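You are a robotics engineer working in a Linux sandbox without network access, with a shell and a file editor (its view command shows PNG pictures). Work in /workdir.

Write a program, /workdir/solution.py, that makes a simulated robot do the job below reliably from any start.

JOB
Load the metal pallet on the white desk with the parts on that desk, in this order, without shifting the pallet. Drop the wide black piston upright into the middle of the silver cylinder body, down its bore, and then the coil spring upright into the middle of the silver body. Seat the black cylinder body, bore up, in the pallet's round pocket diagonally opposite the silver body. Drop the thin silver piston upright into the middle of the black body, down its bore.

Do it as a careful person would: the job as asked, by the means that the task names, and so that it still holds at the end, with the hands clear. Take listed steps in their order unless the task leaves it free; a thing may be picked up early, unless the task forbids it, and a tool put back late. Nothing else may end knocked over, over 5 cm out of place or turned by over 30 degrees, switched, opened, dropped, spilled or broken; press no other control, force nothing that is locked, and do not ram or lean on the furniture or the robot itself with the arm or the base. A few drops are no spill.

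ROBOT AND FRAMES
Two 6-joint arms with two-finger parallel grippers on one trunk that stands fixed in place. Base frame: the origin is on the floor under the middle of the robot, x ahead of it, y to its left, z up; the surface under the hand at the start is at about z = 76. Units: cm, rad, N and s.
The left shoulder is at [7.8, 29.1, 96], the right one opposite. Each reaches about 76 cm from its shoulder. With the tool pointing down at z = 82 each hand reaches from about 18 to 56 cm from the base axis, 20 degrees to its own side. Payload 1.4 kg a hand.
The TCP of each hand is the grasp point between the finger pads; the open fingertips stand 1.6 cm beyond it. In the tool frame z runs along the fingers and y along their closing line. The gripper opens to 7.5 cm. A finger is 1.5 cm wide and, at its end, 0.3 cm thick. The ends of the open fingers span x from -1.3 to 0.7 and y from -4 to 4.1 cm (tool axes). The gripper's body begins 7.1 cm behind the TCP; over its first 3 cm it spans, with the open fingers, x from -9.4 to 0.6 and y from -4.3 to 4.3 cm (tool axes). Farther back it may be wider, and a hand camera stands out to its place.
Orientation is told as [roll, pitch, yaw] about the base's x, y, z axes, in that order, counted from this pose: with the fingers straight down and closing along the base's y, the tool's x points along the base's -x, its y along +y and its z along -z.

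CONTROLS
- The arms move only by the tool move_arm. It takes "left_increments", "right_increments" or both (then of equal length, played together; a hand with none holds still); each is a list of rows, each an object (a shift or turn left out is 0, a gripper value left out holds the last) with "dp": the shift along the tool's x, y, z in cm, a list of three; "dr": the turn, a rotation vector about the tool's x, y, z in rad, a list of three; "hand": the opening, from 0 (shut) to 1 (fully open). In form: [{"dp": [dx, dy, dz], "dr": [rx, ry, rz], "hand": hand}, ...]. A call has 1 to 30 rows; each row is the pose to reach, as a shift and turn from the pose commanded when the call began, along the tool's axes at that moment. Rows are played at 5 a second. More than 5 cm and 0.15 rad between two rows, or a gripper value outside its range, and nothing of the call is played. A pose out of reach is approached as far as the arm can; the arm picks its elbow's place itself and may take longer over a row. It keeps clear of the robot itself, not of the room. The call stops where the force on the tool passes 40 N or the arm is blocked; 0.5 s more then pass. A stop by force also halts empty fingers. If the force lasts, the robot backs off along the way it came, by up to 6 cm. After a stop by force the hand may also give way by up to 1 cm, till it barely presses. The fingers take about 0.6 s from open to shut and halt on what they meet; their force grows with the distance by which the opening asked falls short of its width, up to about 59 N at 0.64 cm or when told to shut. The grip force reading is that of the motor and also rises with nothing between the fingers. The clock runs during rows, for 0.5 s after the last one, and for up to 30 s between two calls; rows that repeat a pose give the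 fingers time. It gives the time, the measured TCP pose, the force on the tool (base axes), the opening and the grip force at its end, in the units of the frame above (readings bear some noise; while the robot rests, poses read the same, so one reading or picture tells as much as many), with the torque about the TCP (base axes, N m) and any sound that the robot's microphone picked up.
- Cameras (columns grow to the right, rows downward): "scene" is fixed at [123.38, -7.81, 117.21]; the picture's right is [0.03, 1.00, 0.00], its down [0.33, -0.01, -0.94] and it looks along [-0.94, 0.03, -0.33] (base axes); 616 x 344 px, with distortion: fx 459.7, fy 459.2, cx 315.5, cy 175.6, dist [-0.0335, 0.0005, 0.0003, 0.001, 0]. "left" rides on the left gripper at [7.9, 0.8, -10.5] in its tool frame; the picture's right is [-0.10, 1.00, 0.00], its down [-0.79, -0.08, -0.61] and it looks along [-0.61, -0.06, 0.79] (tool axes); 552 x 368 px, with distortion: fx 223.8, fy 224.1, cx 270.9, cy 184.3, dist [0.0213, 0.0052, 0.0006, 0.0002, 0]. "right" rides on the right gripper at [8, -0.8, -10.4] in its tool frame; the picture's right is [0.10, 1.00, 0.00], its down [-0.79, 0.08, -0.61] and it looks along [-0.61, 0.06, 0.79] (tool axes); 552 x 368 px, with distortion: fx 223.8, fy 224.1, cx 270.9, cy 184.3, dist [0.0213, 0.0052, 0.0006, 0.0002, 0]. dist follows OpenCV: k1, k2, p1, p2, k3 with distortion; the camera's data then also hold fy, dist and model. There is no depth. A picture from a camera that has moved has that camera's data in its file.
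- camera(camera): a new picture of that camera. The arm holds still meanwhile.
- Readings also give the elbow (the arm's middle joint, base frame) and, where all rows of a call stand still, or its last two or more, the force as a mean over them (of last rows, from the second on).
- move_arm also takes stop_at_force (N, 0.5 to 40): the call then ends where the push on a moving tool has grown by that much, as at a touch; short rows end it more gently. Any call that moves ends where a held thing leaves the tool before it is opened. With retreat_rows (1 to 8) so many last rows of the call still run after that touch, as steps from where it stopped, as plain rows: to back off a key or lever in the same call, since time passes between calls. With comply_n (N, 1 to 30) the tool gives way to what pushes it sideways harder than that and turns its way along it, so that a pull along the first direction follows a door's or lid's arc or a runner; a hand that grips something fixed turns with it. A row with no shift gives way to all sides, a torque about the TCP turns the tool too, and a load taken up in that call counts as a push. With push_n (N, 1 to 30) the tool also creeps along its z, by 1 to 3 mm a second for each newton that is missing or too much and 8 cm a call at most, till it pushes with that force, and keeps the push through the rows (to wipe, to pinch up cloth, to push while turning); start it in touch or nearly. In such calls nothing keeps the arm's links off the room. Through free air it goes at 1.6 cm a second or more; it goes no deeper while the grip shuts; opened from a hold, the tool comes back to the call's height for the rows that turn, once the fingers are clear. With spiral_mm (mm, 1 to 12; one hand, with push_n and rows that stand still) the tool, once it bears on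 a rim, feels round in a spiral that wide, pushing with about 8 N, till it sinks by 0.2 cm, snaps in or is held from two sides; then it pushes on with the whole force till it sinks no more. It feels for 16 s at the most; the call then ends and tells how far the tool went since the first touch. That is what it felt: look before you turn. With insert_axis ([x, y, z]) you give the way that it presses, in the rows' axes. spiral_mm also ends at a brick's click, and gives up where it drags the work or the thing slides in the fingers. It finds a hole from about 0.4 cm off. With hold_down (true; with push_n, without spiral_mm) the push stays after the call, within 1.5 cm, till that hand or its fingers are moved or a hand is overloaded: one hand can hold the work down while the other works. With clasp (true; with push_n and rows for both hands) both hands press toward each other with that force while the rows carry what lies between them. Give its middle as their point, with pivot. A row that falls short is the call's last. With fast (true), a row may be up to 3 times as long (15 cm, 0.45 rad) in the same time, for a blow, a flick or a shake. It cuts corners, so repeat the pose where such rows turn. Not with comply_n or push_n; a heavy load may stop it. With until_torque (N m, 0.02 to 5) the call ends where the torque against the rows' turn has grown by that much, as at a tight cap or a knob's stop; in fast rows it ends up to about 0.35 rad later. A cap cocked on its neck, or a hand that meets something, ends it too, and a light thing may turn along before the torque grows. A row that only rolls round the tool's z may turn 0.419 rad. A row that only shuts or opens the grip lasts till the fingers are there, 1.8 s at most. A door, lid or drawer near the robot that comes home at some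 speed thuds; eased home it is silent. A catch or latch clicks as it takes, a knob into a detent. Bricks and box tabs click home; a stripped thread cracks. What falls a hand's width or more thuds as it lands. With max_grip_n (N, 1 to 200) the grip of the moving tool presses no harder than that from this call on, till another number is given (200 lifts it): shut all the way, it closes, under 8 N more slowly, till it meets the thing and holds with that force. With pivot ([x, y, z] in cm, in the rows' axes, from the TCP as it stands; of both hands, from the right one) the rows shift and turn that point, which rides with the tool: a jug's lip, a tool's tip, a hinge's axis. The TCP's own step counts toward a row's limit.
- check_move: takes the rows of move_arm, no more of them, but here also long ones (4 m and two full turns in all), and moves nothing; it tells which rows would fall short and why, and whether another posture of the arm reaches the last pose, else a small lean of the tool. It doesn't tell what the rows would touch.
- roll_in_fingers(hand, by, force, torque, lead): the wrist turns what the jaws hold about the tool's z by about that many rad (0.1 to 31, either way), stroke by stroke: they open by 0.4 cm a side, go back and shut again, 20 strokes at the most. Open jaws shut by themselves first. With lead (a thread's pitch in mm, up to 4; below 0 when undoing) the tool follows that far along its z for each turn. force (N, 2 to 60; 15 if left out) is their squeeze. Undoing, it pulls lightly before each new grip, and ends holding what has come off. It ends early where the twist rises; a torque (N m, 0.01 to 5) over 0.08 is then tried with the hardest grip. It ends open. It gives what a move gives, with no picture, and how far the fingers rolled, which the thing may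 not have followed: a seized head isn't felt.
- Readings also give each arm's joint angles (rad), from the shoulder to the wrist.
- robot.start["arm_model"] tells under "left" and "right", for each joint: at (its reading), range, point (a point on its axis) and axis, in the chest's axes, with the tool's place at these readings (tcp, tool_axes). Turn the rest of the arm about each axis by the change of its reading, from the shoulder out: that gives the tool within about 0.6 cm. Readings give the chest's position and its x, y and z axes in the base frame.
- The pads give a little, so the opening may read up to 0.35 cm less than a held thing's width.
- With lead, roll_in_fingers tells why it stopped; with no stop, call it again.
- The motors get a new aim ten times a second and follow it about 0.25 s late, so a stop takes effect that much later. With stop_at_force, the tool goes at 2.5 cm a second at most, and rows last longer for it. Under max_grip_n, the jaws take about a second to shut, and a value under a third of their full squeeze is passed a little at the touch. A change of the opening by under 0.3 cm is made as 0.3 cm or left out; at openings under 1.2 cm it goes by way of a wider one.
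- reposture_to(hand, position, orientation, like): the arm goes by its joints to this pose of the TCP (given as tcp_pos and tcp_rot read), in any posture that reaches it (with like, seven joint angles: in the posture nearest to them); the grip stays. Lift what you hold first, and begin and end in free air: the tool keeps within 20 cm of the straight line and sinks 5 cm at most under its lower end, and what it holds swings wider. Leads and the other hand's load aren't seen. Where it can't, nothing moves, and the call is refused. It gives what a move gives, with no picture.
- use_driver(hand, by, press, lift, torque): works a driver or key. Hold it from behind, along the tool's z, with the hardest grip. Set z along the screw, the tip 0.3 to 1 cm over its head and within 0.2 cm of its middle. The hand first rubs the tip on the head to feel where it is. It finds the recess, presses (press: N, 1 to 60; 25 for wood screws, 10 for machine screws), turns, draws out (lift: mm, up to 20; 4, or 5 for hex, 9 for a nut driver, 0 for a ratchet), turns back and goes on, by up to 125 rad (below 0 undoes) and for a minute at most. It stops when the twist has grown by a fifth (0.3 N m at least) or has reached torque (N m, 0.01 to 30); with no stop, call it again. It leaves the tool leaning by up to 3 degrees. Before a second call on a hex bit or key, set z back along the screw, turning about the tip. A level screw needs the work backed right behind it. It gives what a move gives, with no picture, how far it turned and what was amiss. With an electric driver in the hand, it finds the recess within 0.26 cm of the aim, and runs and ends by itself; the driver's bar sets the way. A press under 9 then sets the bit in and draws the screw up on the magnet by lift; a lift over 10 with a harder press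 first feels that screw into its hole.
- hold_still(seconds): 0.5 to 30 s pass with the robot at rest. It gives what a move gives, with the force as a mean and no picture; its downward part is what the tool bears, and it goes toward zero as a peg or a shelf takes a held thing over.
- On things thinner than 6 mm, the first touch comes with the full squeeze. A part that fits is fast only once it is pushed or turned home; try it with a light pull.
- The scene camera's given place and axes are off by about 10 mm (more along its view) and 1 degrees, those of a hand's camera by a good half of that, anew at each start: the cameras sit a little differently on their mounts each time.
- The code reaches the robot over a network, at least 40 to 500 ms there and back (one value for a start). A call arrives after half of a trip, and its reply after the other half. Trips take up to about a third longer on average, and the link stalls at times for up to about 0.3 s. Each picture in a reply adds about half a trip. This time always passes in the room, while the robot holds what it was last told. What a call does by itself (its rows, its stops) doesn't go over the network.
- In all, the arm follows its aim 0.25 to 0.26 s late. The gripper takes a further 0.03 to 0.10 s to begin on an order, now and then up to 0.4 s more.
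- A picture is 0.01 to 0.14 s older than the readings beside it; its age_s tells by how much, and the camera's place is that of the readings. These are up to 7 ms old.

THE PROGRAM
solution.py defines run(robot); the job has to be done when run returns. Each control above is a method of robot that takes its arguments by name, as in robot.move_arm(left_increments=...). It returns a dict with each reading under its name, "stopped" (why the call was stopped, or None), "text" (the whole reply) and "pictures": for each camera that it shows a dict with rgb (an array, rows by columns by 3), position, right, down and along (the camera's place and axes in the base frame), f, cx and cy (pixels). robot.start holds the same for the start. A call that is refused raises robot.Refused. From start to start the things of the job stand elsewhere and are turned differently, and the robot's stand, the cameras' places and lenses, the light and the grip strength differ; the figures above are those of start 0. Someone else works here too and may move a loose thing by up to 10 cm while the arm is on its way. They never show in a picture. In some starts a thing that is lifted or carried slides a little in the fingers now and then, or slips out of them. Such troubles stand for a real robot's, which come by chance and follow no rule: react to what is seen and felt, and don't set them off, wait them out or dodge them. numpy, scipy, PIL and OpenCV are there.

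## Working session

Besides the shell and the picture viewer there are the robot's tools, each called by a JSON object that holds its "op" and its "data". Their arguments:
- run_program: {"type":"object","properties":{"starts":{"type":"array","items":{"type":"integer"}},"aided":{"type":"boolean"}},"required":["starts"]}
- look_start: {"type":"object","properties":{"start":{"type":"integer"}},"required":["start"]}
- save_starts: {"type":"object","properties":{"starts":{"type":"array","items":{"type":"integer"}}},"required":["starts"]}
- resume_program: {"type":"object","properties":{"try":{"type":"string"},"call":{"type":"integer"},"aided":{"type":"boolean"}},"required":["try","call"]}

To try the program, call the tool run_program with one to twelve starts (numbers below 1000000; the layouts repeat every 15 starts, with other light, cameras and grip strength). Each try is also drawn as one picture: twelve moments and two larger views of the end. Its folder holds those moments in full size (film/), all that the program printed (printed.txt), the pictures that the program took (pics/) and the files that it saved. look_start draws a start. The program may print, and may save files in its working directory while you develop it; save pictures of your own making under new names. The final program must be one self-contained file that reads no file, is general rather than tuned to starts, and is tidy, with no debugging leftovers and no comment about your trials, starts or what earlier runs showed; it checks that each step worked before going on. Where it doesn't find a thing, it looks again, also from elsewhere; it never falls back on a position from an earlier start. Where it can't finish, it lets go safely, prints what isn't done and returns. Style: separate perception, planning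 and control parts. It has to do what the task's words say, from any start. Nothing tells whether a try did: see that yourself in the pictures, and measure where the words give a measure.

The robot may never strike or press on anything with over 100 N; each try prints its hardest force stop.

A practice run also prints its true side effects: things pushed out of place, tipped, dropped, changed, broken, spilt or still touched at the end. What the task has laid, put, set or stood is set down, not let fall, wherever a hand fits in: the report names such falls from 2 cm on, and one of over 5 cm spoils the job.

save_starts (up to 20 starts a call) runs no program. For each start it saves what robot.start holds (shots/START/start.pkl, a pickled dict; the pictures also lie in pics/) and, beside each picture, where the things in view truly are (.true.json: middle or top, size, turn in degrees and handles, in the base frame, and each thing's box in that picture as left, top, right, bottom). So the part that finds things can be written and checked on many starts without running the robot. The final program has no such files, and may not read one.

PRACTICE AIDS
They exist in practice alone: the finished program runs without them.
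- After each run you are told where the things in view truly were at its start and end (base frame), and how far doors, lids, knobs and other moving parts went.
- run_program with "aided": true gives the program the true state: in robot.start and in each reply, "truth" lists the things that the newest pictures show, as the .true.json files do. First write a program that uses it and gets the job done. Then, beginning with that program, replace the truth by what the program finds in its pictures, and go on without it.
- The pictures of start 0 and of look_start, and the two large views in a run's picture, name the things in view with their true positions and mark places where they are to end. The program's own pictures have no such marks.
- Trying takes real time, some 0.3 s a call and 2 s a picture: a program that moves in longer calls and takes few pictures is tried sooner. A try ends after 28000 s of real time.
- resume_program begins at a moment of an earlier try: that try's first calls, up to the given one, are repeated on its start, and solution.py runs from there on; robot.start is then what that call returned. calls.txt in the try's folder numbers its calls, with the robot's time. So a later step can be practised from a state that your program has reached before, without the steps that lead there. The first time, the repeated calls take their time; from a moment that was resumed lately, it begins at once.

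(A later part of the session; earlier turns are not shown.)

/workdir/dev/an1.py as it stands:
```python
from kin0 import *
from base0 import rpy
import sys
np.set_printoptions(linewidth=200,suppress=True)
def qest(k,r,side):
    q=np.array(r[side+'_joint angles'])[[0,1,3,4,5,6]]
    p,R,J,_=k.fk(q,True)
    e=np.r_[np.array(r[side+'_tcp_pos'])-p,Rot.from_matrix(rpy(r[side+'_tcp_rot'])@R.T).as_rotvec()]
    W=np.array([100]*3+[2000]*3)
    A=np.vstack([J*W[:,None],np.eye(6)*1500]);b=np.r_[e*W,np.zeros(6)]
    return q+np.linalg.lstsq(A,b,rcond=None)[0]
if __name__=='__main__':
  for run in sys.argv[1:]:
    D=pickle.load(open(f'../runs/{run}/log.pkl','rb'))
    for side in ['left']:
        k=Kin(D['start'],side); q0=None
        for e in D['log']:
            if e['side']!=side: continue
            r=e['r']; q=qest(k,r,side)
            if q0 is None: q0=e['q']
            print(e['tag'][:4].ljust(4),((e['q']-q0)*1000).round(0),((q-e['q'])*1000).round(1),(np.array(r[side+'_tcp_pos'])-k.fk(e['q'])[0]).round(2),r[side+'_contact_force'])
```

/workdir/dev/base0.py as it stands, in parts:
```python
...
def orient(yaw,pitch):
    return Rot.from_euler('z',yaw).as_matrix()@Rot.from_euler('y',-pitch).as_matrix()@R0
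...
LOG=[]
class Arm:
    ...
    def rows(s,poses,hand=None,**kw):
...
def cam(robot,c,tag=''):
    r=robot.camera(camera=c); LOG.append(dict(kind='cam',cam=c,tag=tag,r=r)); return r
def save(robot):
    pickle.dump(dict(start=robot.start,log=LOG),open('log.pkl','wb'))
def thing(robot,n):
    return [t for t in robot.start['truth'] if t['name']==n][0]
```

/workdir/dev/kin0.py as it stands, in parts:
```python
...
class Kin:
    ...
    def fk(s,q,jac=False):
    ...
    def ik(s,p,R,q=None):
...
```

```bash
cd /workdir/dev; cat > an4.py <<'E'
from an1 import *
D=pickle.load(open(f'../runs/{sys.argv[1]}/log.pkl','rb'));side='left'
k=Kin(D['start'],side); q0=None
for e in D['log'][:int(sys.argv[2])]:
    r=e['r']; q=qest(k,r,side)
    if q0 is None: q0=e['q']; p0=k.fk(q0)[0]; a=-0.39; B=np.array([[np.cos(a),np.sin(a),0],[-np.sin(a),np.cos(a),0],[0,0,1]])
    print(e['tag'][:4].ljust(4),'%4.0f'%((e['q']-q0).sum()*1000),' '.join('%4.0f'%v for v in (q-q0)*1000),'|',' '.join('%5.1f'%v for v in 10*B@(np.array(r[side+'_tcp_pos'])-p0)),'|',' '.join('%3.0f'%v for v in B@r[side+'_contact_force']))
E
python3 an4.py 005_start0 135
```

```text
        0    4  -13    6   10    7    6 |  -2.6  -1.3   4.1 |  -6  -1   0
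same    0    3  -13    6   10    6    6 |  -2.6  -1.2   4.1 |  -5  -0   0
same    0    3  -13    6   10    6    6 |  -2.6  -1.2   4.0 |  -4  -0   0
same    0    3  -12    6   10    6    6 |  -2.6  -1.2   4.0 |  -4  -0   0
same    0    3  -12    6   10    6    6 |  -2.6  -1.1   4.0 |  -4   0  -0
same    0    3  -12    6   10    6    6 |  -2.5  -1.0   4.0 |  -4  -1   0
same    0    3  -12    6   10    6    6 |  -2.5  -1.0   4.0 |  -4  -1   1
sam6    0    3  -12    6    9    6    6 |  -2.4  -1.0   4.0 |  -4  -1   0
sam6    0    3  -12    6    9    6    6 |  -2.4  -0.9   3.9 |  -4  -0  -0
sam6    0    3  -12    6    9    6    6 |  -2.3  -0.9   3.9 |  -3  -1   0
sam6    0    3  -12    6    9    6    6 |  -2.4  -0.8   3.9 |  -3  -0   0
sam6    0    3  -12    6    9    6    6 |  -2.3  -0.7   3.9 |  -4  -1  -1
sam6    0    3  -12    5    8    6    6 |  -2.2  -0.7   3.8 |  -4  -0   0
tiny    0    3  -12    5    8    6    6 |  -2.2  -0.7   3.8 |  -4  -1   0
tiny    0    3  -11    5    8    6    6 |  -2.2  -0.7   3.7 |  -6  -0   0
tiny    0    3  -11    5    9    6    6 |  -2.2  -0.7   3.7 |  -5  -1   0
tiny    0    3  -11    5    8    6    6 |  -2.1  -0.7   3.7 |  -5  -0  -0
tiny    0    3  -11    5    8    6    6 |  -2.1  -0.7   3.7 |  -5  -1   0
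tiny    1    2  -11    5    8    6    5 |  -2.1  -0.6   3.7 |  -5   0  -0
tiny    1    2  -11    5    8    6    5 |  -2.1  -0.5   3.7 |  -5  -1  -1
tiny    1    3  -10    3    8    6    6 |  -1.9  -1.0   3.5 |  -8   0  -1
tiny    1    3  -10    3    8    6    6 |  -1.8  -0.9   3.5 |  -9  -1  -1
tiny    1    3  -10    3    8    6    6 |  -1.8  -0.9   3.6 |  -6   1  -0
tin4    1    3   -9    2    8    6    6 |  -1.7  -0.9   3.6 |  -7  -0  -2
tin4    1    3   -9    2    8    6    6 |  -1.6  -0.9   3.6 |  -7   0  -2
tin4    1    4   -9    2    8    7    6 |  -1.6  -1.2   3.8 |  -2  -1   1
tin4    1    4   -9    2    8    7    6 |  -1.6  -1.2   3.7 |  -3  -0   0
tin4    1    4   -9    2    8    7    6 |  -1.6  -1.2   3.7 |  -2   0  -1
tin4    2    4   -9    2    8    7    6 |  -1.6  -1.2   3.6 |  -3  -1   0
tin4    2    4   -9    2    8    7    6 |  -1.6  -1.2   3.6 |  -2  -0   1
tin4    2    3   -9    1    8    7    6 |  -1.5  -1.1   3.6 |  -3   0   1
tin4    2    3   -9    2    8    7    6 |  -1.5  -1.1   3.5 |  -2  -0  -0
tin4    2    4   -9    1    8    6    5 |  -1.5  -1.5   3.5 |  -5   0  -2
j0      2    4   -9    1    8    6    5 |  -1.5  -1.5   3.5 |  -5   1  -0
j0      4    6   -8    0    9    8    6 |  -1.3  -2.1   3.6 |  -6   1  -0
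j0      6    6   -8    0    3    6    5 |  -0.1  -2.9   4.0 |   2  -0   0
j0      8    7   -8    0    3    7    5 |  -0.2  -3.3   3.9 |  -1   1   0
j0     10    9   -7   -0    3    7    5 |  -0.1  -4.3   3.7 |  -1   1  -0
j0     12   11   -7   -0    3    7    5 |  -0.1  -5.5   3.7 |  -4   1   1
j0     14   13   -7   -1    5    6    5 |  -0.4  -6.7   3.9 |  -8   0  -1
j0     16   14   -7   -1    5    5    5 |  -0.4  -7.3   4.0 |  -5   0  -0
j0     18   17   -7   -2    6    6    6 |  -0.3  -9.1   3.9 |  -8   1   0
j0     16   16   -6   -7    7    5    5 |   0.5  -8.6   5.0 |   4   0   0
j0     14   15   -5   -7    6    5    4 |   0.7  -7.8   4.4 |  -2   1   1
j0     12   14   -4   -7    7    5    5 |   0.4  -7.3   4.2 | -11  -0  -1
j0     10   12   -4   -7    6    5    4 |   0.7  -6.3   4.3 |  -5  -0  -0
j0      8   11   -4   -7    6    5    4 |   0.7  -5.9   4.3 |  -4  -1   0
j0      6   10   -5   -7    6    5    5 |   0.6  -5.4   4.5 |  -3   0  -1
j0      4    9   -5   -7    6    5    5 |   0.6  -4.8   4.3 |  -2  -0   1
j0      2    6   -4   -7    7    5    5 |   0.5  -3.1   4.1 |  -7  -0  -0
j0      0    4   -5   -6    7    5    4 |   0.3  -1.8   4.2 |  -5  -1   0
j0     -2    3   -5   -7    6    4    3 |   0.4  -1.6   4.2 |  -3  -0   0
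j0     -4   -0   -4   -7    7    5    5 |   0.4   0.8   4.0 | -11   0  -2
j0     -6   -3   -4   -7    6    4    3 |   0.7   2.1   4.3 |  -1   0   1
j0     -8   -4   -3   -7    7    5    5 |   0.5   3.0   3.7 | -12  -1  -1
j0    -10   -6   -4   -7    7    4    3 |   0.6   3.9   4.1 |  -3   1  -0
j0    -12   -8   -4   -7    7    4    2 |   0.6   5.4   4.0 |  -3  -2  -0
j0    -14   -9   -4   -7    7    4    3 |   0.4   6.0   3.9 |  -3  -0   0
j0    -16  -13   -4   -7    7    4    3 |   0.2   7.9   3.7 | -10  -0  -1
j0    -14  -12   -4   -6    6    4    4 |   0.3   7.6   4.1 |   2  -0   0
j0    -12  -11   -3   -8    7    4    3 |   0.6   6.6   3.9 |  -4  -1   0
j0    -10   -9   -3   -8    7    5    5 |   0.6   6.1   3.9 |  -2  -1   0
j0     -8   -9   -3   -8    6    2    0 |   0.7   5.4   3.9 |  -5   0  -1
j0     -6   -8   -3   -8    6    2    1 |   0.7   4.9   3.9 |  -7   0  -1
j0     -4   -6   -4   -7    7    3    1 |   0.5   4.0   4.0 |  -2  -0  -1
j0     -2   -5   -4   -7    7    3    1 |   0.5   3.0   4.1 |  -3   1   0
j0      0   -3   -4   -7    7    3    1 |   0.5   1.9   4.1 |  -3   0  -0
j1      4   -2   -3   -7    5    3    1 |   0.7   1.8   3.8 |   2  -1   2
j1      8   -3   -2   -0    2    1    1 |  -0.2   2.0   1.1 |  -7   0   1
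j1     12   -2   -3    9   -6    3    2 |  -0.7   1.4  -1.1 |   2   1   1
j1     16   -2    3    9   -2    1    2 |  -1.9   1.6  -4.4 |  -8   0  -1
j1     20   -2    3    9   -4    1    2 |  -1.6   1.6  -4.3 |  -2   1   1
j1     24   -0   17   -7    8    5    2 |  -1.5   0.9  -7.7 |   1   1   0
j1     28   -0   18   -1    1    3    1 |  -1.6   0.7  -9.8 |   2  -0   1
j1     32   -0   18    9   -4    2    3 |  -2.9   0.4 -13.0 | -11  -0  -1
j1     36   -1   17   11   -9    3    1 |  -2.3   0.9 -12.7 |   2   1   2
j1     32   -1   18   11   -7    3    1 |  -2.5   1.0 -13.0 |  -7   0  -1
j1     28   -1   18    4   -1    3    1 |  -2.2   0.9 -11.5 |  -8   0  -1
j1     24   -1   22   -6   -1    4    1 |  -0.1   1.0 -10.1 |   9   1   2
j1     20   -0   23   -6    0    3    1 |  -0.5   0.8 -10.6 |   1   0   1
j1     16    0   21   -7    6    4    2 |  -1.6   0.3 -10.2 |   1  -0  -0
j1     12   -1   22   -2   -1    2    3 |  -1.2   0.8 -11.5 |  11   0   1
j1      8   -1   22   -1    1    3    2 |  -1.7   1.2 -12.1 |  -6  -0  -1
j1      4   -0   19    1   -4    4    2 |  -1.1   0.8 -10.9 |  11   0   1
j1      0   -1   20    1   -0    4    2 |  -2.0   0.8 -11.5 |   1  -0  -1
j1     -4   -1   20   -6    6    4    1 |  -1.4   1.0  -9.5 |  -2   0  -2
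j1     -8    0    6   -0   -0    4    2 |  -0.4   0.5  -3.4 |   6   1   1
j1    -12   -1    6    0   -1    3    3 |  -0.2   0.8  -3.0 |  10   0   1
j1    -16   -0    6   -0    1    4    2 |  -0.7   0.7  -3.3 |   2  -0  -1
j1    -20    0   -9    8   -4    5    2 |  -0.5   0.6   2.3 |  12   1   1
j1    -24   -1   -9    8   -4    3    2 |  -0.4   0.7   2.6 |   9  -1  -0
j1    -28   -2   -8    7   -0    3    1 |  -0.8   1.5   2.1 |  -7   0  -3
j1    -32   -0  -15    7   -2    4    1 |   0.1   0.6   6.2 |   0   0  -1
j1    -28    0  -15    6   -3    4    2 |   0.3   0.3   6.3 |   9   1   1
j1    -24   -0  -15    6    3    3    2 |  -0.7   0.5   6.1 |  -1  -0  -2
j1    -20   -1  -15    5    1    3    2 |  -0.2   0.9   6.5 |   1  -0  -0
j1    -16    0  -14    5    3    4    2 |  -0.9   0.5   5.7 | -11   0  -1
j1    -12    1  -15    6    3    4    3 |  -0.7   0.2   6.0 |  -2  -1   0
j1     -8    0  -15    7   -4    4    2 |   0.6   0.4   6.6 |   3   0   1
j1     -4   -0  -14    6    0    4    3 |  -0.5   0.6   5.8 |  -4   0  -0
j1      0    0  -14   10   -6    4    2 |   0.2   0.2   5.2 |   2   0   2
j2      4   -0  -13   10   -0    2    2 |  -1.5   0.3   3.5 |  -8   0  -0
j2      8    0  -13   16   -4    3    3 |  -2.0   0.3   2.3 |   4   1   2
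j2     12    1  -12   19   -4    4    2 |  -2.8   0.2   0.3 |  -7   1  -0
j2     16   -1  -12   31  -11    2    3 |  -4.1   0.7  -3.1 |  -8  -0  -0
j2     20   -1  -13   32   -9    3    2 |  -4.7   0.7  -3.2 |   5   0   0
j2     24   -2  -12   38  -11    2    2 |  -5.9   1.4  -5.6 |  -9   0  -0
j2     28   -0  -11   36   -1    2    2 |  -7.7   0.3  -6.4 | -13   1  -2
j2     32    0  -11   36   -0    3    3 |  -7.6   0.2  -6.2 |  -4  -0   1
j2     36    0  -12   40   -4    2    3 |  -7.8   0.0  -7.2 |   3  -0   1
j2     32    0  -11   40   -4    2    3 |  -7.9  -0.0  -7.3 |  -2  -1   1
j2     28   -0  -11   31    3    2    2 |  -7.5   0.3  -5.3 | -10  -0  -1
j2     24    1  -10   29   -2    4    3 |  -5.6  -0.0  -4.3 |  -2   1   0
j2     20    1   -9   25    1    4    3 |  -5.5  -0.2  -3.7 |  -8   0  -1
j2     16    1   -9   25    1    4    3 |  -5.5  -0.1  -3.6 |  -6   1  -1
j2     12    1   -7   11   -2    4    3 |  -1.7   0.1   0.6 |   8  -0   2
j2      8    1   -7   11   -0    4    2 |  -2.0  -0.2   0.0 |  -3   0   1
j2      4    1   -7    9    1    4    3 |  -1.8  -0.2   0.6 |  -3  -0  -0
j2      0   -0   -4   -5    6    3    1 |   0.2   0.4   3.5 | -14  -0  -1
j2     -4    1   -4   -5    0    4    2 |   1.5  -0.2   4.1 |  -7   0  -1
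j2     -8    1   -5   -6    3    3    2 |   1.3  -0.1   4.5 |  -7  -0  -1
j2    -12    1   -5  -12    4    3    3 |   2.2   0.1   6.4 |  -8  -0  -1
j2    -16    1   -4  -15    3    4    3 |   3.2   0.0   7.4 |  -7   0  -1
j2    -20    1   -4  -16    2    3    2 |   3.5   0.1   7.8 |  -6   0  -1
j2    -24   -0   -2  -30    1    3    1 |   6.8   0.5  11.5 |   9   1   0
j2    -28    1   -2  -30    3    4    3 |   6.4   0.2  11.2 |  -1   0   1
j2    -32    0   -2  -32    5    4    3 |   6.5   0.4  11.7 |  -6   0  -2
j2    -28    1   -2  -32    3    4    2 |   6.8   0.2  12.0 |   1   1   0
j2    -24    0   -2  -21    0    2    2 |   5.1   0.2   8.4 |  -5   0  -1
j2    -20   -0   -2  -14   -4    3    3 |   4.4   0.4   6.6 |  10   0   1
j2    -16    2   -2  -14   -4    4    2 |   4.2  -0.5   6.2 |   7  -0   1
j2    -12   -0   -1  -14    6    3    2 |   2.1   0.5   4.9 |  -6  -0  -2
j2     -8   -0   -1  -14    4    3    2 |   2.3   0.4   5.1 |   1  -0  -0
j2     -4   -0   -2   -8    2    3    3 |   1.6   0.4   3.5 |   0   1  -1
j2      0    1   -2    6   -3    3    3 |  -0.5  -0.0  -0.8 |   2   0   1
```

```bash
cd /workdir; cat >> dev/base0.py <<'E'
from kin0 import Kin
class JArm(Arm):
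    def __init__(s,robot,side):
        Arm.__init__(s,robot,side); s.k=Kin(robot.start,side); s.q,_=s.k.ik(s.p,s.R); s.home=s.q.copy()
    def jgo(s,q,hand=None,hold=1,speed=1.,**kw):
        p1,R1=s.k.fk(q)
        n=1
        while True:
            P=[s.k.fk(s.q+(q-s.q)*i/n) for i in range(n+1)]
            if all(np.linalg.norm(a[0]-b[0])<4*speed and Rot.from_matrix(a[1].T@b[1]).magnitude()<0.13*speed for a,b in zip(P,P[1:])): break
            n+=1
        P=P[1:]+[P[-1]]*hold
        for i in range(0,len(P),30):
            r=s.rows(P[i:i+30],hand,**kw)
            for kx in r:
                if 'reach' in kx: print(kx,r[kx])
        s.q=q; LOG[-1]['q']=q
        return r
    def ok(s,p,R):
        q,ok=s.k.ik(np.array(p,float),R,s.q)
        if ok and (q>s.k.rng[:,0]+0.03).all() and (q<s.k.rng[:,1]-0.03).all() and q[2]>0.4: return q
    def to(s,p,R,**kw):
        q=s.ok(p,R)
        if q is None: print('unreachable',p); return None
        return s.jgo(q,**kw)
    def az(s,p): return np.arctan2(p[1]-s.k.p[0][1],p[0]-s.k.p[0][0])
    def snap(s,tag='',c=None):
        r=cam(s.r,c or s.side,tag); LOG[-1]['state']=s.last; LOG[-1]['side']=s.side; return r
E
cat > solution.py <<'E'
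import sys; sys.path.insert(0,'/workdir/dev')
from base0 import *
def run(robot):
    L=JArm(robot,'left'); Rr=JArm(robot,'right')
    P=np.array(thing(robot,'workpiece pallet')['centre'])
    rng=np.random.default_rng(1)
    L.jgo(np.array([-0.1,0.2,1.5,1.3,1.57,0]))
    for A,O in ((Rr,L),(L,Rr)):
        for h in (0.,0.25,0.5,1.):
            A.jgo(A.q,hand=h,hold=4); A.snap('open')
        n=0
        while n<16:
            pitch=rng.uniform(-0.1,0.8); yaw=A.az(P)+rng.uniform(-0.9,0.9)
            R=orient(yaw,pitch)
            p=P+np.r_[rng.uniform(-7,7,2),0]; p[2]=rng.uniform(85,93)
            p[:2]-=np.array([np.cos(yaw),np.sin(yaw)])*(p[2]-80)*np.tan(min(pitch+0.4,1.0))*0.6
            q=A.ok(p,R)
            if q is None: continue
            A.jgo(q); A.snap('pallet'); n+=1
        A.to(A.p+[0,0,4],A.R)
        for name in (('wide piston','coil spring') if A is Rr else ('thin piston','narrow-bore cylinder body')):
            c=np.array(thing(robot,name)['centre'])
            for pitch in (0.0,0.2,0.45,0.7):
                yaw=A.az(c); R=orient(yaw,pitch)
                if A.ok(c+[0,0,10],R) is None: continue
                A.to(c+[0,0,10],R); A.to(c+[0,0,4.5],R); A.snap(name); A.to(c+[0,0,10],R)
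        A.jgo(np.array([-0.1,0.2,1.5,1.3,1.57,0]))
    # the left gripper seen by the right camera
    L.to([42,2,90],orient(0,0.0))
    Rr.to([42,-9,92],orient(np.pi/2,0.7),hand=1.0); Rr.snap('finger')
    L.jgo(L.q,hand=0.,hold=4); Rr.snap('finger'); Rr.snap('finger','scene')
    save(robot)
E
```

```text
(no output)
```

{"op": "run_program", "data": {"starts": [13,5], "aided": true}}

```text
start 13: the program ran to its end; ended at 161 s after 143 calls; force stops 0; side effects: none; picture: runs/006_start13/film.png
truly, at the start (base frame, cm): wide piston middle [39.3, -6.5, 77.0], turned -22.0 degrees; wide-bore cylinder body middle [51.4, -16.2, 80.7], turned 135.0 degrees; coil spring middle [44.3, -6.9, 76.7], turned 144.0 degrees; narrow-bore cylinder body middle [58.2, 9.7, 77.1], turned -69.0 degrees; pallet 04 front right pocket top [54.9, -3.4, 79.4], turned 135.0 degrees; thin piston middle [45.9, 2.3, 77.0], turned 158.0 degrees; workpiece pallet middle [53.2, -9.8, 78.0], turned 135.0 degrees; laptop middle [41.2, -42.3, 77.2], turned -139.0 degrees; network plug middle [55.0, -27.3, 77.4], turned -139.0 degrees; enter key middle [37.1, -49.8, 78.5], slid to -0.0 (shut 0.0, open 0.2)
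truly, at the end (base frame, cm): wide piston middle [39.3, -6.5, 77.0], turned -22.0 degrees; wide-bore cylinder body middle [51.4, -16.2, 80.7], turned 135.0 degrees; coil spring middle [44.3, -6.9, 76.7], turned 144.0 degrees; narrow-bore cylinder body middle [58.2, 9.7, 77.1], turned -69.0 degrees; pallet 04 front right pocket top [54.9, -3.4, 79.4], turned 135.0 degrees; thin piston middle [45.9, 2.3, 77.0], turned 158.0 degrees; workpiece pallet middle [53.2, -9.8, 78.0], turned 135.0 degrees; network plug middle [55.0, -27.3, 77.4], turned -139.0 degrees; network cable middle [72.5, -6.7, 75.0]; laptop middle [41.2, -42.3, 77.2], turned -139.0 degrees
truly, parts that move: enter key slides from 0 (shut) to 2 (open) mm: -0 at the start, -0 to -0 on the way, -0 at the end; laptop lid turns from 0 (shut) to 130 (open) degrees: 112 at the start, 112 to 112 on the way, 112 at the end

start 5: the program ran to its end; ended at 132 s after 126 calls; force stops 0; side effects: none; picture: runs/006_start5/film.png
truly, at the start (base frame, cm): wide piston middle [48.9, 3.4, 77.0], turned -74.0 degrees; wide-bore cylinder body middle [52.3, -15.3, 80.7], turned 135.0 degrees; coil spring middle [36.9, -6.2, 76.7], turned -111.0 degrees; narrow-bore cylinder body middle [56.1, 12.5, 77.1], turned 17.0 degrees; pallet 04 front right pocket top [55.8, -2.5, 79.4], turned 135.0 degrees; thin piston middle [61.0, 4.0, 77.0], turned -153.0 degrees; workpiece pallet middle [54.0, -8.9, 78.0], turned 135.0 degrees; network plug middle [55.0, -27.3, 77.4], turned -139.0 degrees; laptop middle [41.2, -42.3, 77.2], turned -139.0 degrees; enter key middle [37.1, -49.8, 78.5], slid to -0.0 (shut 0.0, open 0.2)
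truly, at the end (base frame, cm): wide piston middle [48.9, 3.4, 77.0], turned -74.0 degrees; wide-bore cylinder body middle [52.3, -15.3, 80.7], turned 135.0 degrees; coil spring middle [36.9, -6.2, 76.7], turned -111.0 degrees; narrow-bore cylinder body middle [56.1, 12.5, 77.1], turned 17.0 degrees; pallet 04 front right pocket top [55.8, -2.5, 79.4], turned 135.0 degrees; thin piston middle [61.0, 4.0, 77.0], turned -153.0 degrees; workpiece pallet middle [54.0, -8.9, 78.0], turned 135.0 degrees; network plug middle [55.0, -27.3, 77.4], turned -139.0 degrees; network cable middle [72.5, -6.7, 75.0]; laptop middle [41.2, -42.3, 77.2], turned -139.0 degrees
truly, parts that move: enter key slides from 0 (shut) to 2 (open) mm: -0 at the start, -0 to -0 on the way, -0 at the end; laptop lid turns from 0 (shut) to 130 (open) degrees: 112 at the start, 112 to 112 on the way, 112 at the end
unreachable [51.10158758 -2.4671796  94.05866295]
```

```bash
cd /workdir; cat > dev/mont.py <<'E'
import cv2,numpy as np,pickle,sys
def montage(ims,cols,path,labels=None):
    h=max(i.shape[0] for i in ims);w=max(i.shape[1] for i in ims)
    rows=(len(ims)+cols-1)//cols; out=np.zeros((rows*h,cols*w,3),np.uint8)
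    for n,im in enumerate(ims):
        im=np.ascontiguousarray(im).copy()
        if im.ndim==2: im=cv2.cvtColor(im,cv2.COLOR_GRAY2RGB)
        cv2.putText(im,str(labels[n] if labels is not None else n),(3,14),0,0.5,(255,0,0),1)
        out[n//cols*h:n//cols*h+im.shape[0],n%cols*w:n%cols*w+im.shape[1]]=im
    cv2.imwrite(path,out[:,:,::-1])
E
cd dev; python3 -c "
from mont import *
D=pickle.load(open('../runs/006_start13/log.pkl','rb'))
C=[e for e in D['log'] if e['kind']=='cam']
print([(i,e['tag']) for i,e in enumerate(C)])
ims=[e['r']['pictures'][e['cam']]['rgb'] for e in C]
montage([i[::-1,::-1] for i in ims[4:16]],3,'../view/a.png',range(4,16))
montage([cv2.resize(i,None,fx=1.6,fy=1.6,interpolation=cv2.INTER_CUBIC) for i in ims[-3:]],2,'../view/b.png')
"
```

```text
[(0, 'open'), (1, 'open'), (2, 'open'), (3, 'open'), (4, 'pallet'), (5, 'pallet'), (6, 'pallet'), (7, 'pallet'), (8, 'pallet'), (9, 'pallet'), (10, 'pallet'), (11, 'pallet'), (12, 'pallet'), (13, 'pallet'), (14, 'pallet'), (15, 'pallet'), (16, 'pallet'), (17, 'pallet'), (18, 'pallet'), (19, 'pallet'), (20, 'wide piston'), (21, 'wide piston'), (22, 'wide piston'), (23, 'wide piston'), (24, 'coil spring'), (25, 'coil spring'), (26, 'coil spring'), (27, 'coil spring'), (28, 'open'), (29, 'open'), (30, 'open'), (31, 'open'), (32, 'pallet'), (33, 'pallet'), (34, 'pallet'), (35, 'pallet'), (36, 'pallet'), (37, 'pallet'), (38, 'pallet'), (39, 'pallet'), (40, 'pallet'), (41, 'pallet'), (42, 'pallet'), (43, 'pallet'), (44, 'pallet'), (45, 'pallet'), (46, 'pallet'), (47, 'pallet'), (48, 'thin piston'), (49, 'thin piston'), (50, 'thin piston'), (51, 'narrow-bore cylinder body'), (52, 'narrow-bore cylinder body'), (53, 'finger'), (54, 'finger'), (55, 'finger')]
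```

View /workdir/view/a.png

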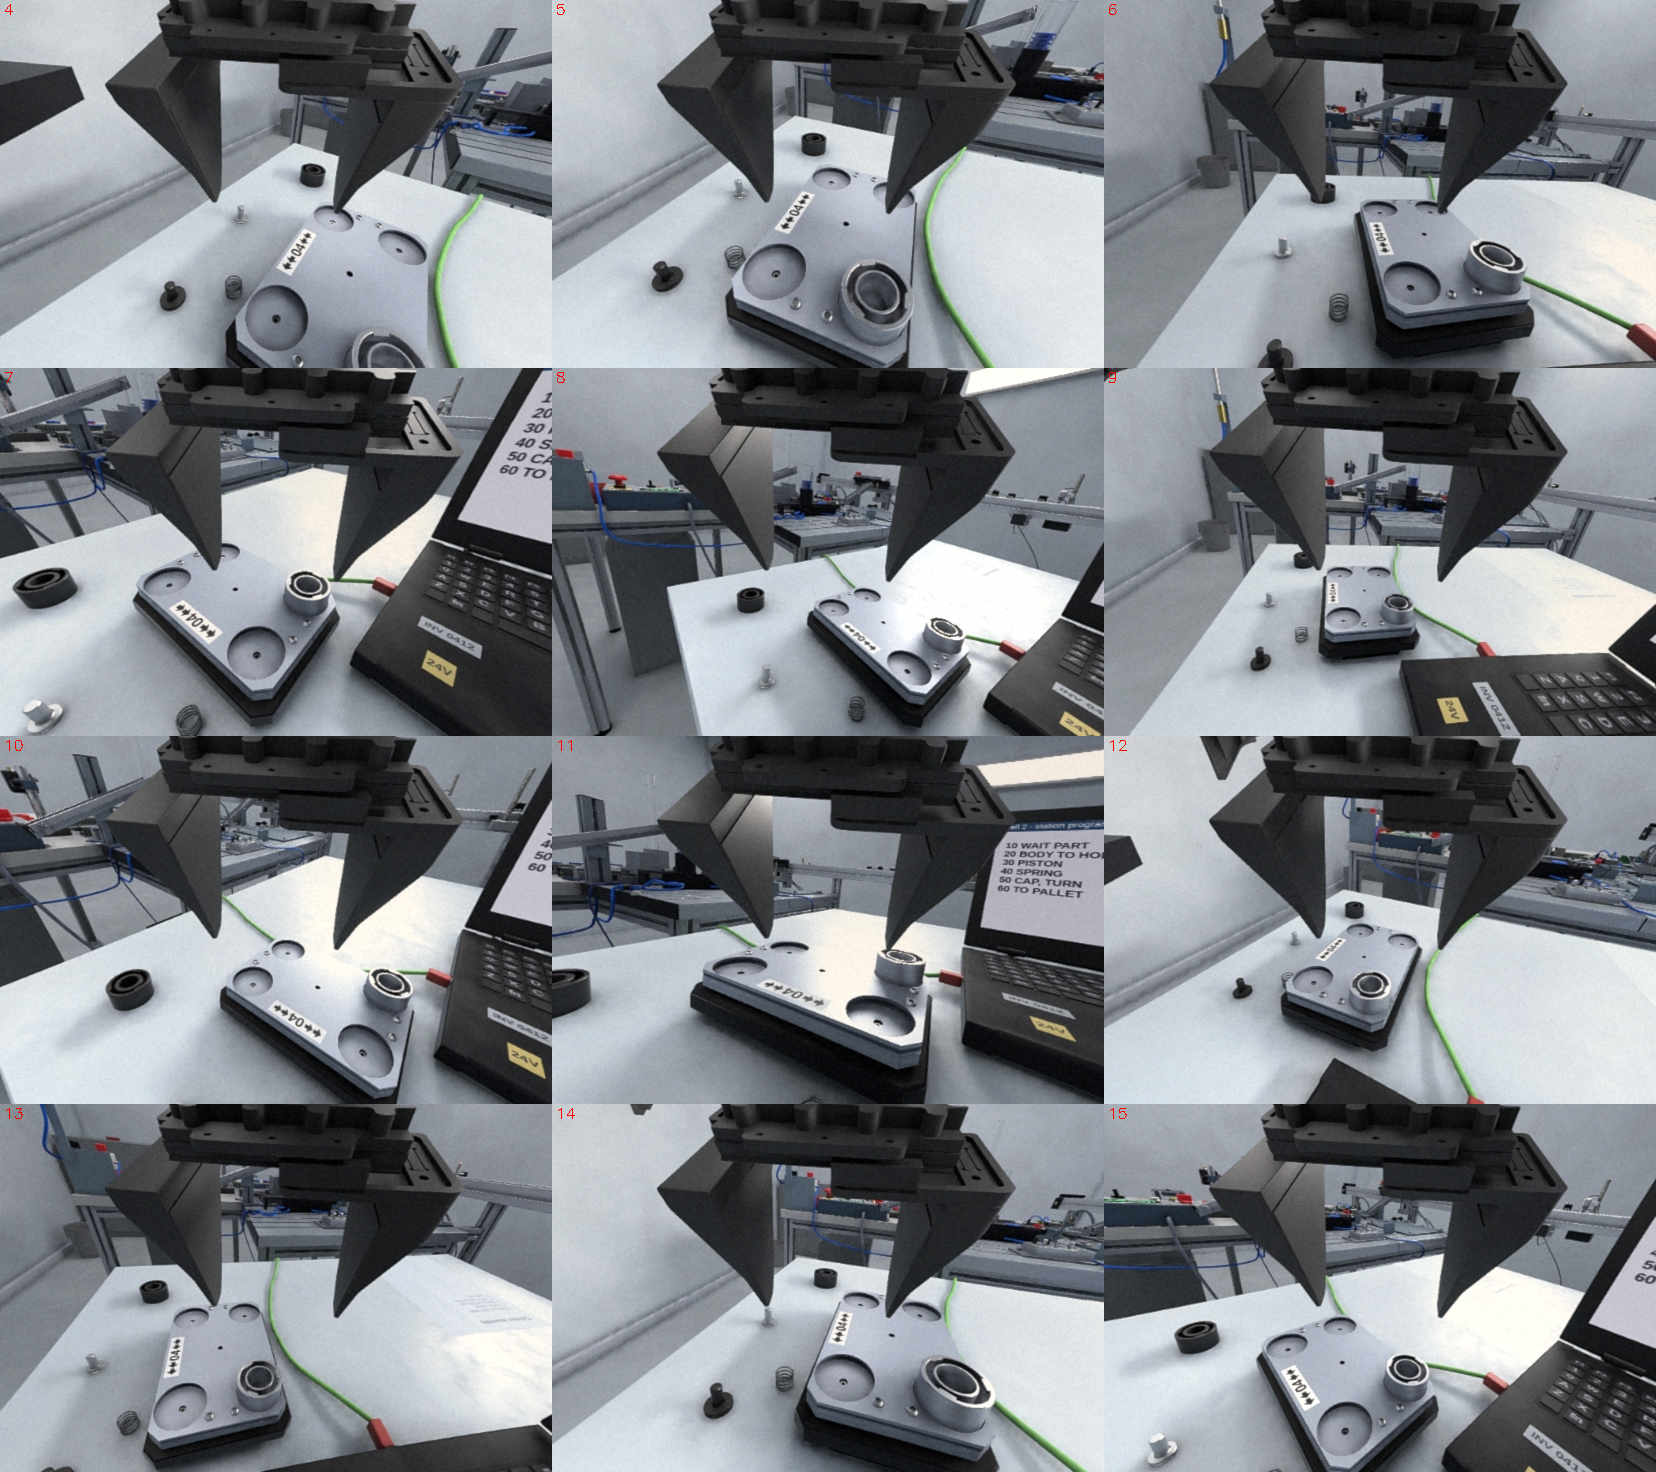

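View /workdir/view/b.png

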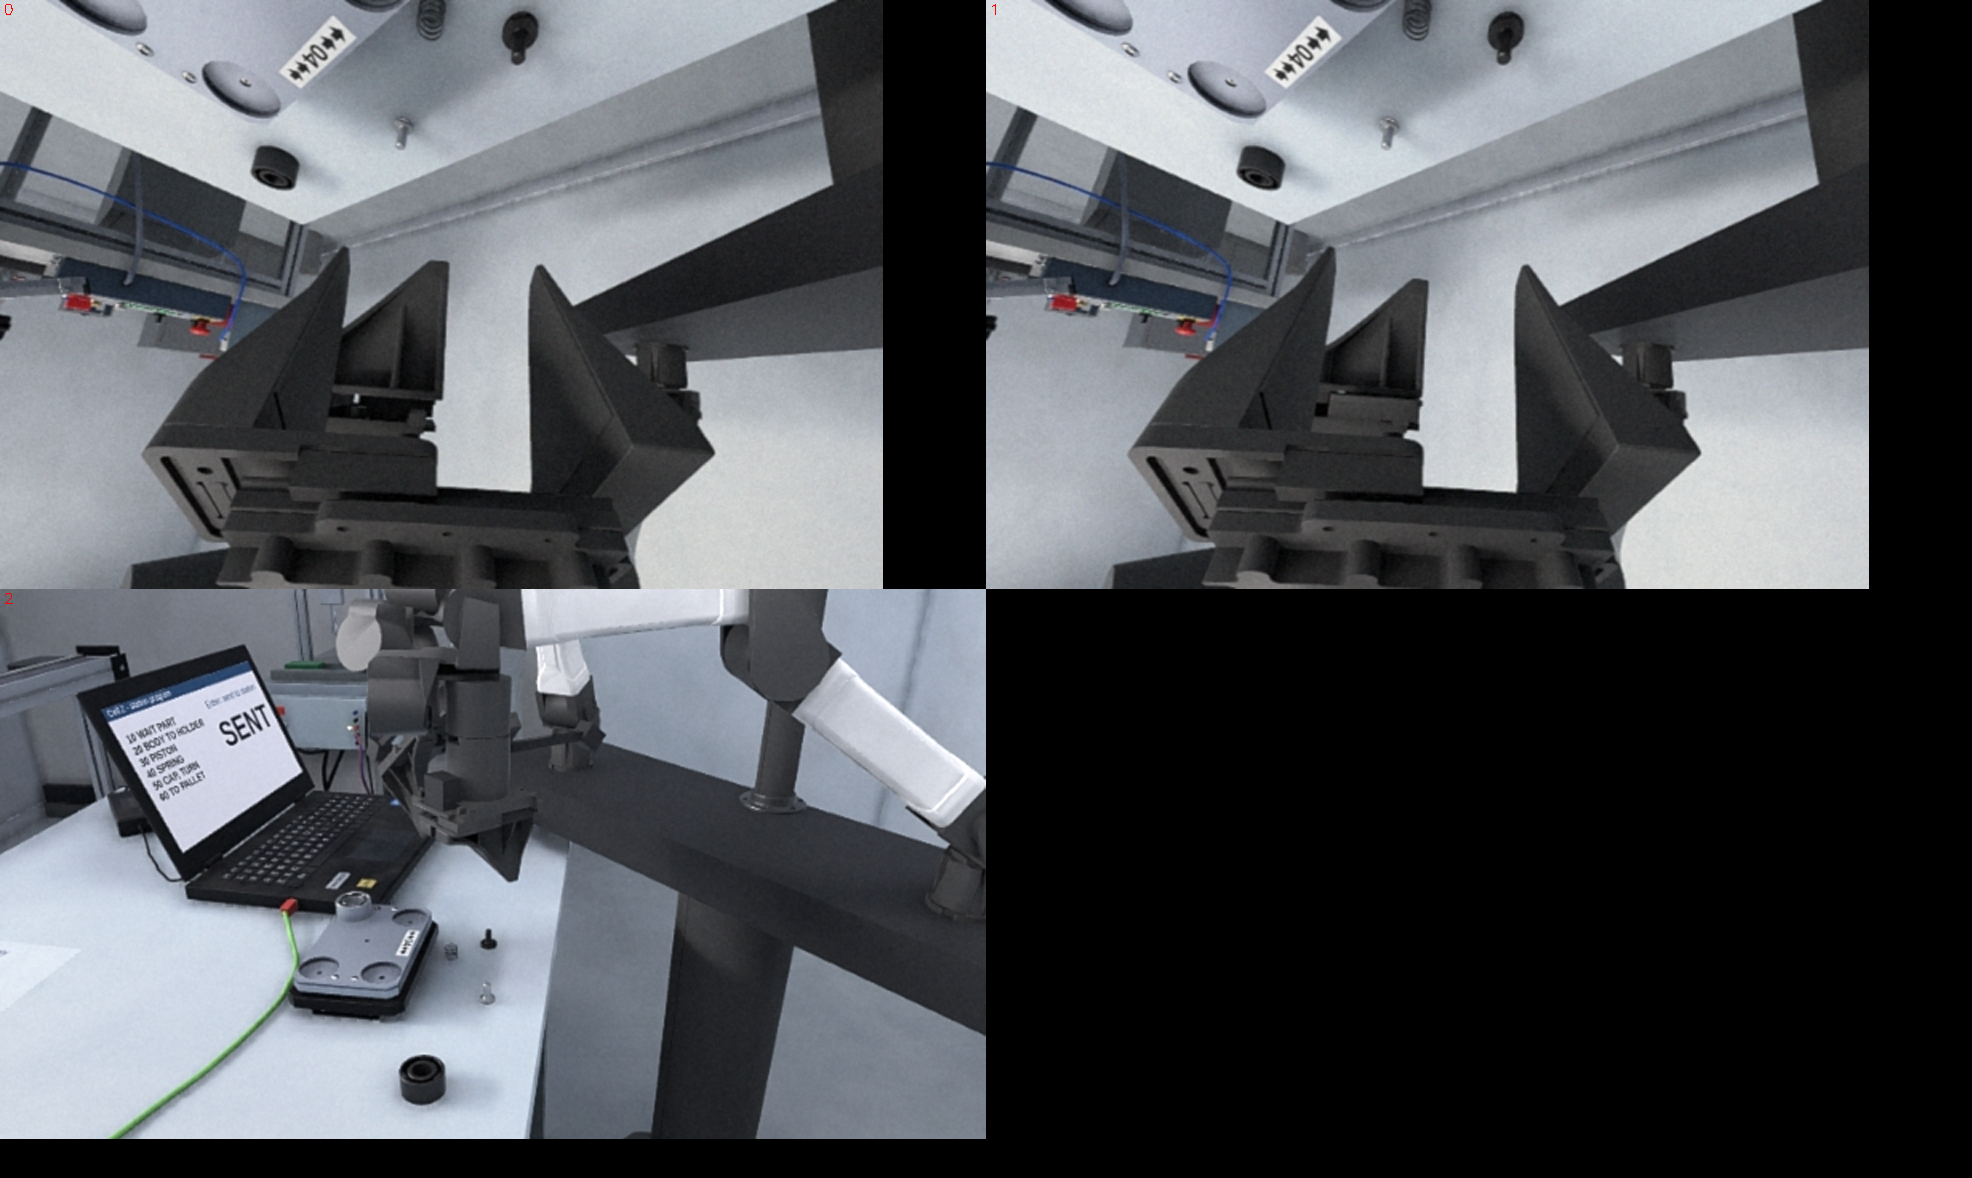

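```bash
cd /workdir/dev; python3 -c "
from mont import *
D=pickle.load(open('../runs/006_start13/log.pkl','rb'))
C=[e for e in D['log'] if e['kind']=='cam']
ims=[e['r']['pictures'][e['cam']]['rgb'][::-1,::-1] for e in C]
z=lambda i,f:cv2.resize(i,None,fx=f,fy=f,interpolation=cv2.INTER_CUBIC)
montage([z(ims[5][160:368,160:400],4),z(ims[14][160:368,190:430],4)],2,'../view/a.png')
montage([z(ims[i][170:290,216:336],4) for i in (20,21,22,23,24,25,26,27,48,49,51,52)],4,'../view/b.png')
"
```

```text
(no output)
```

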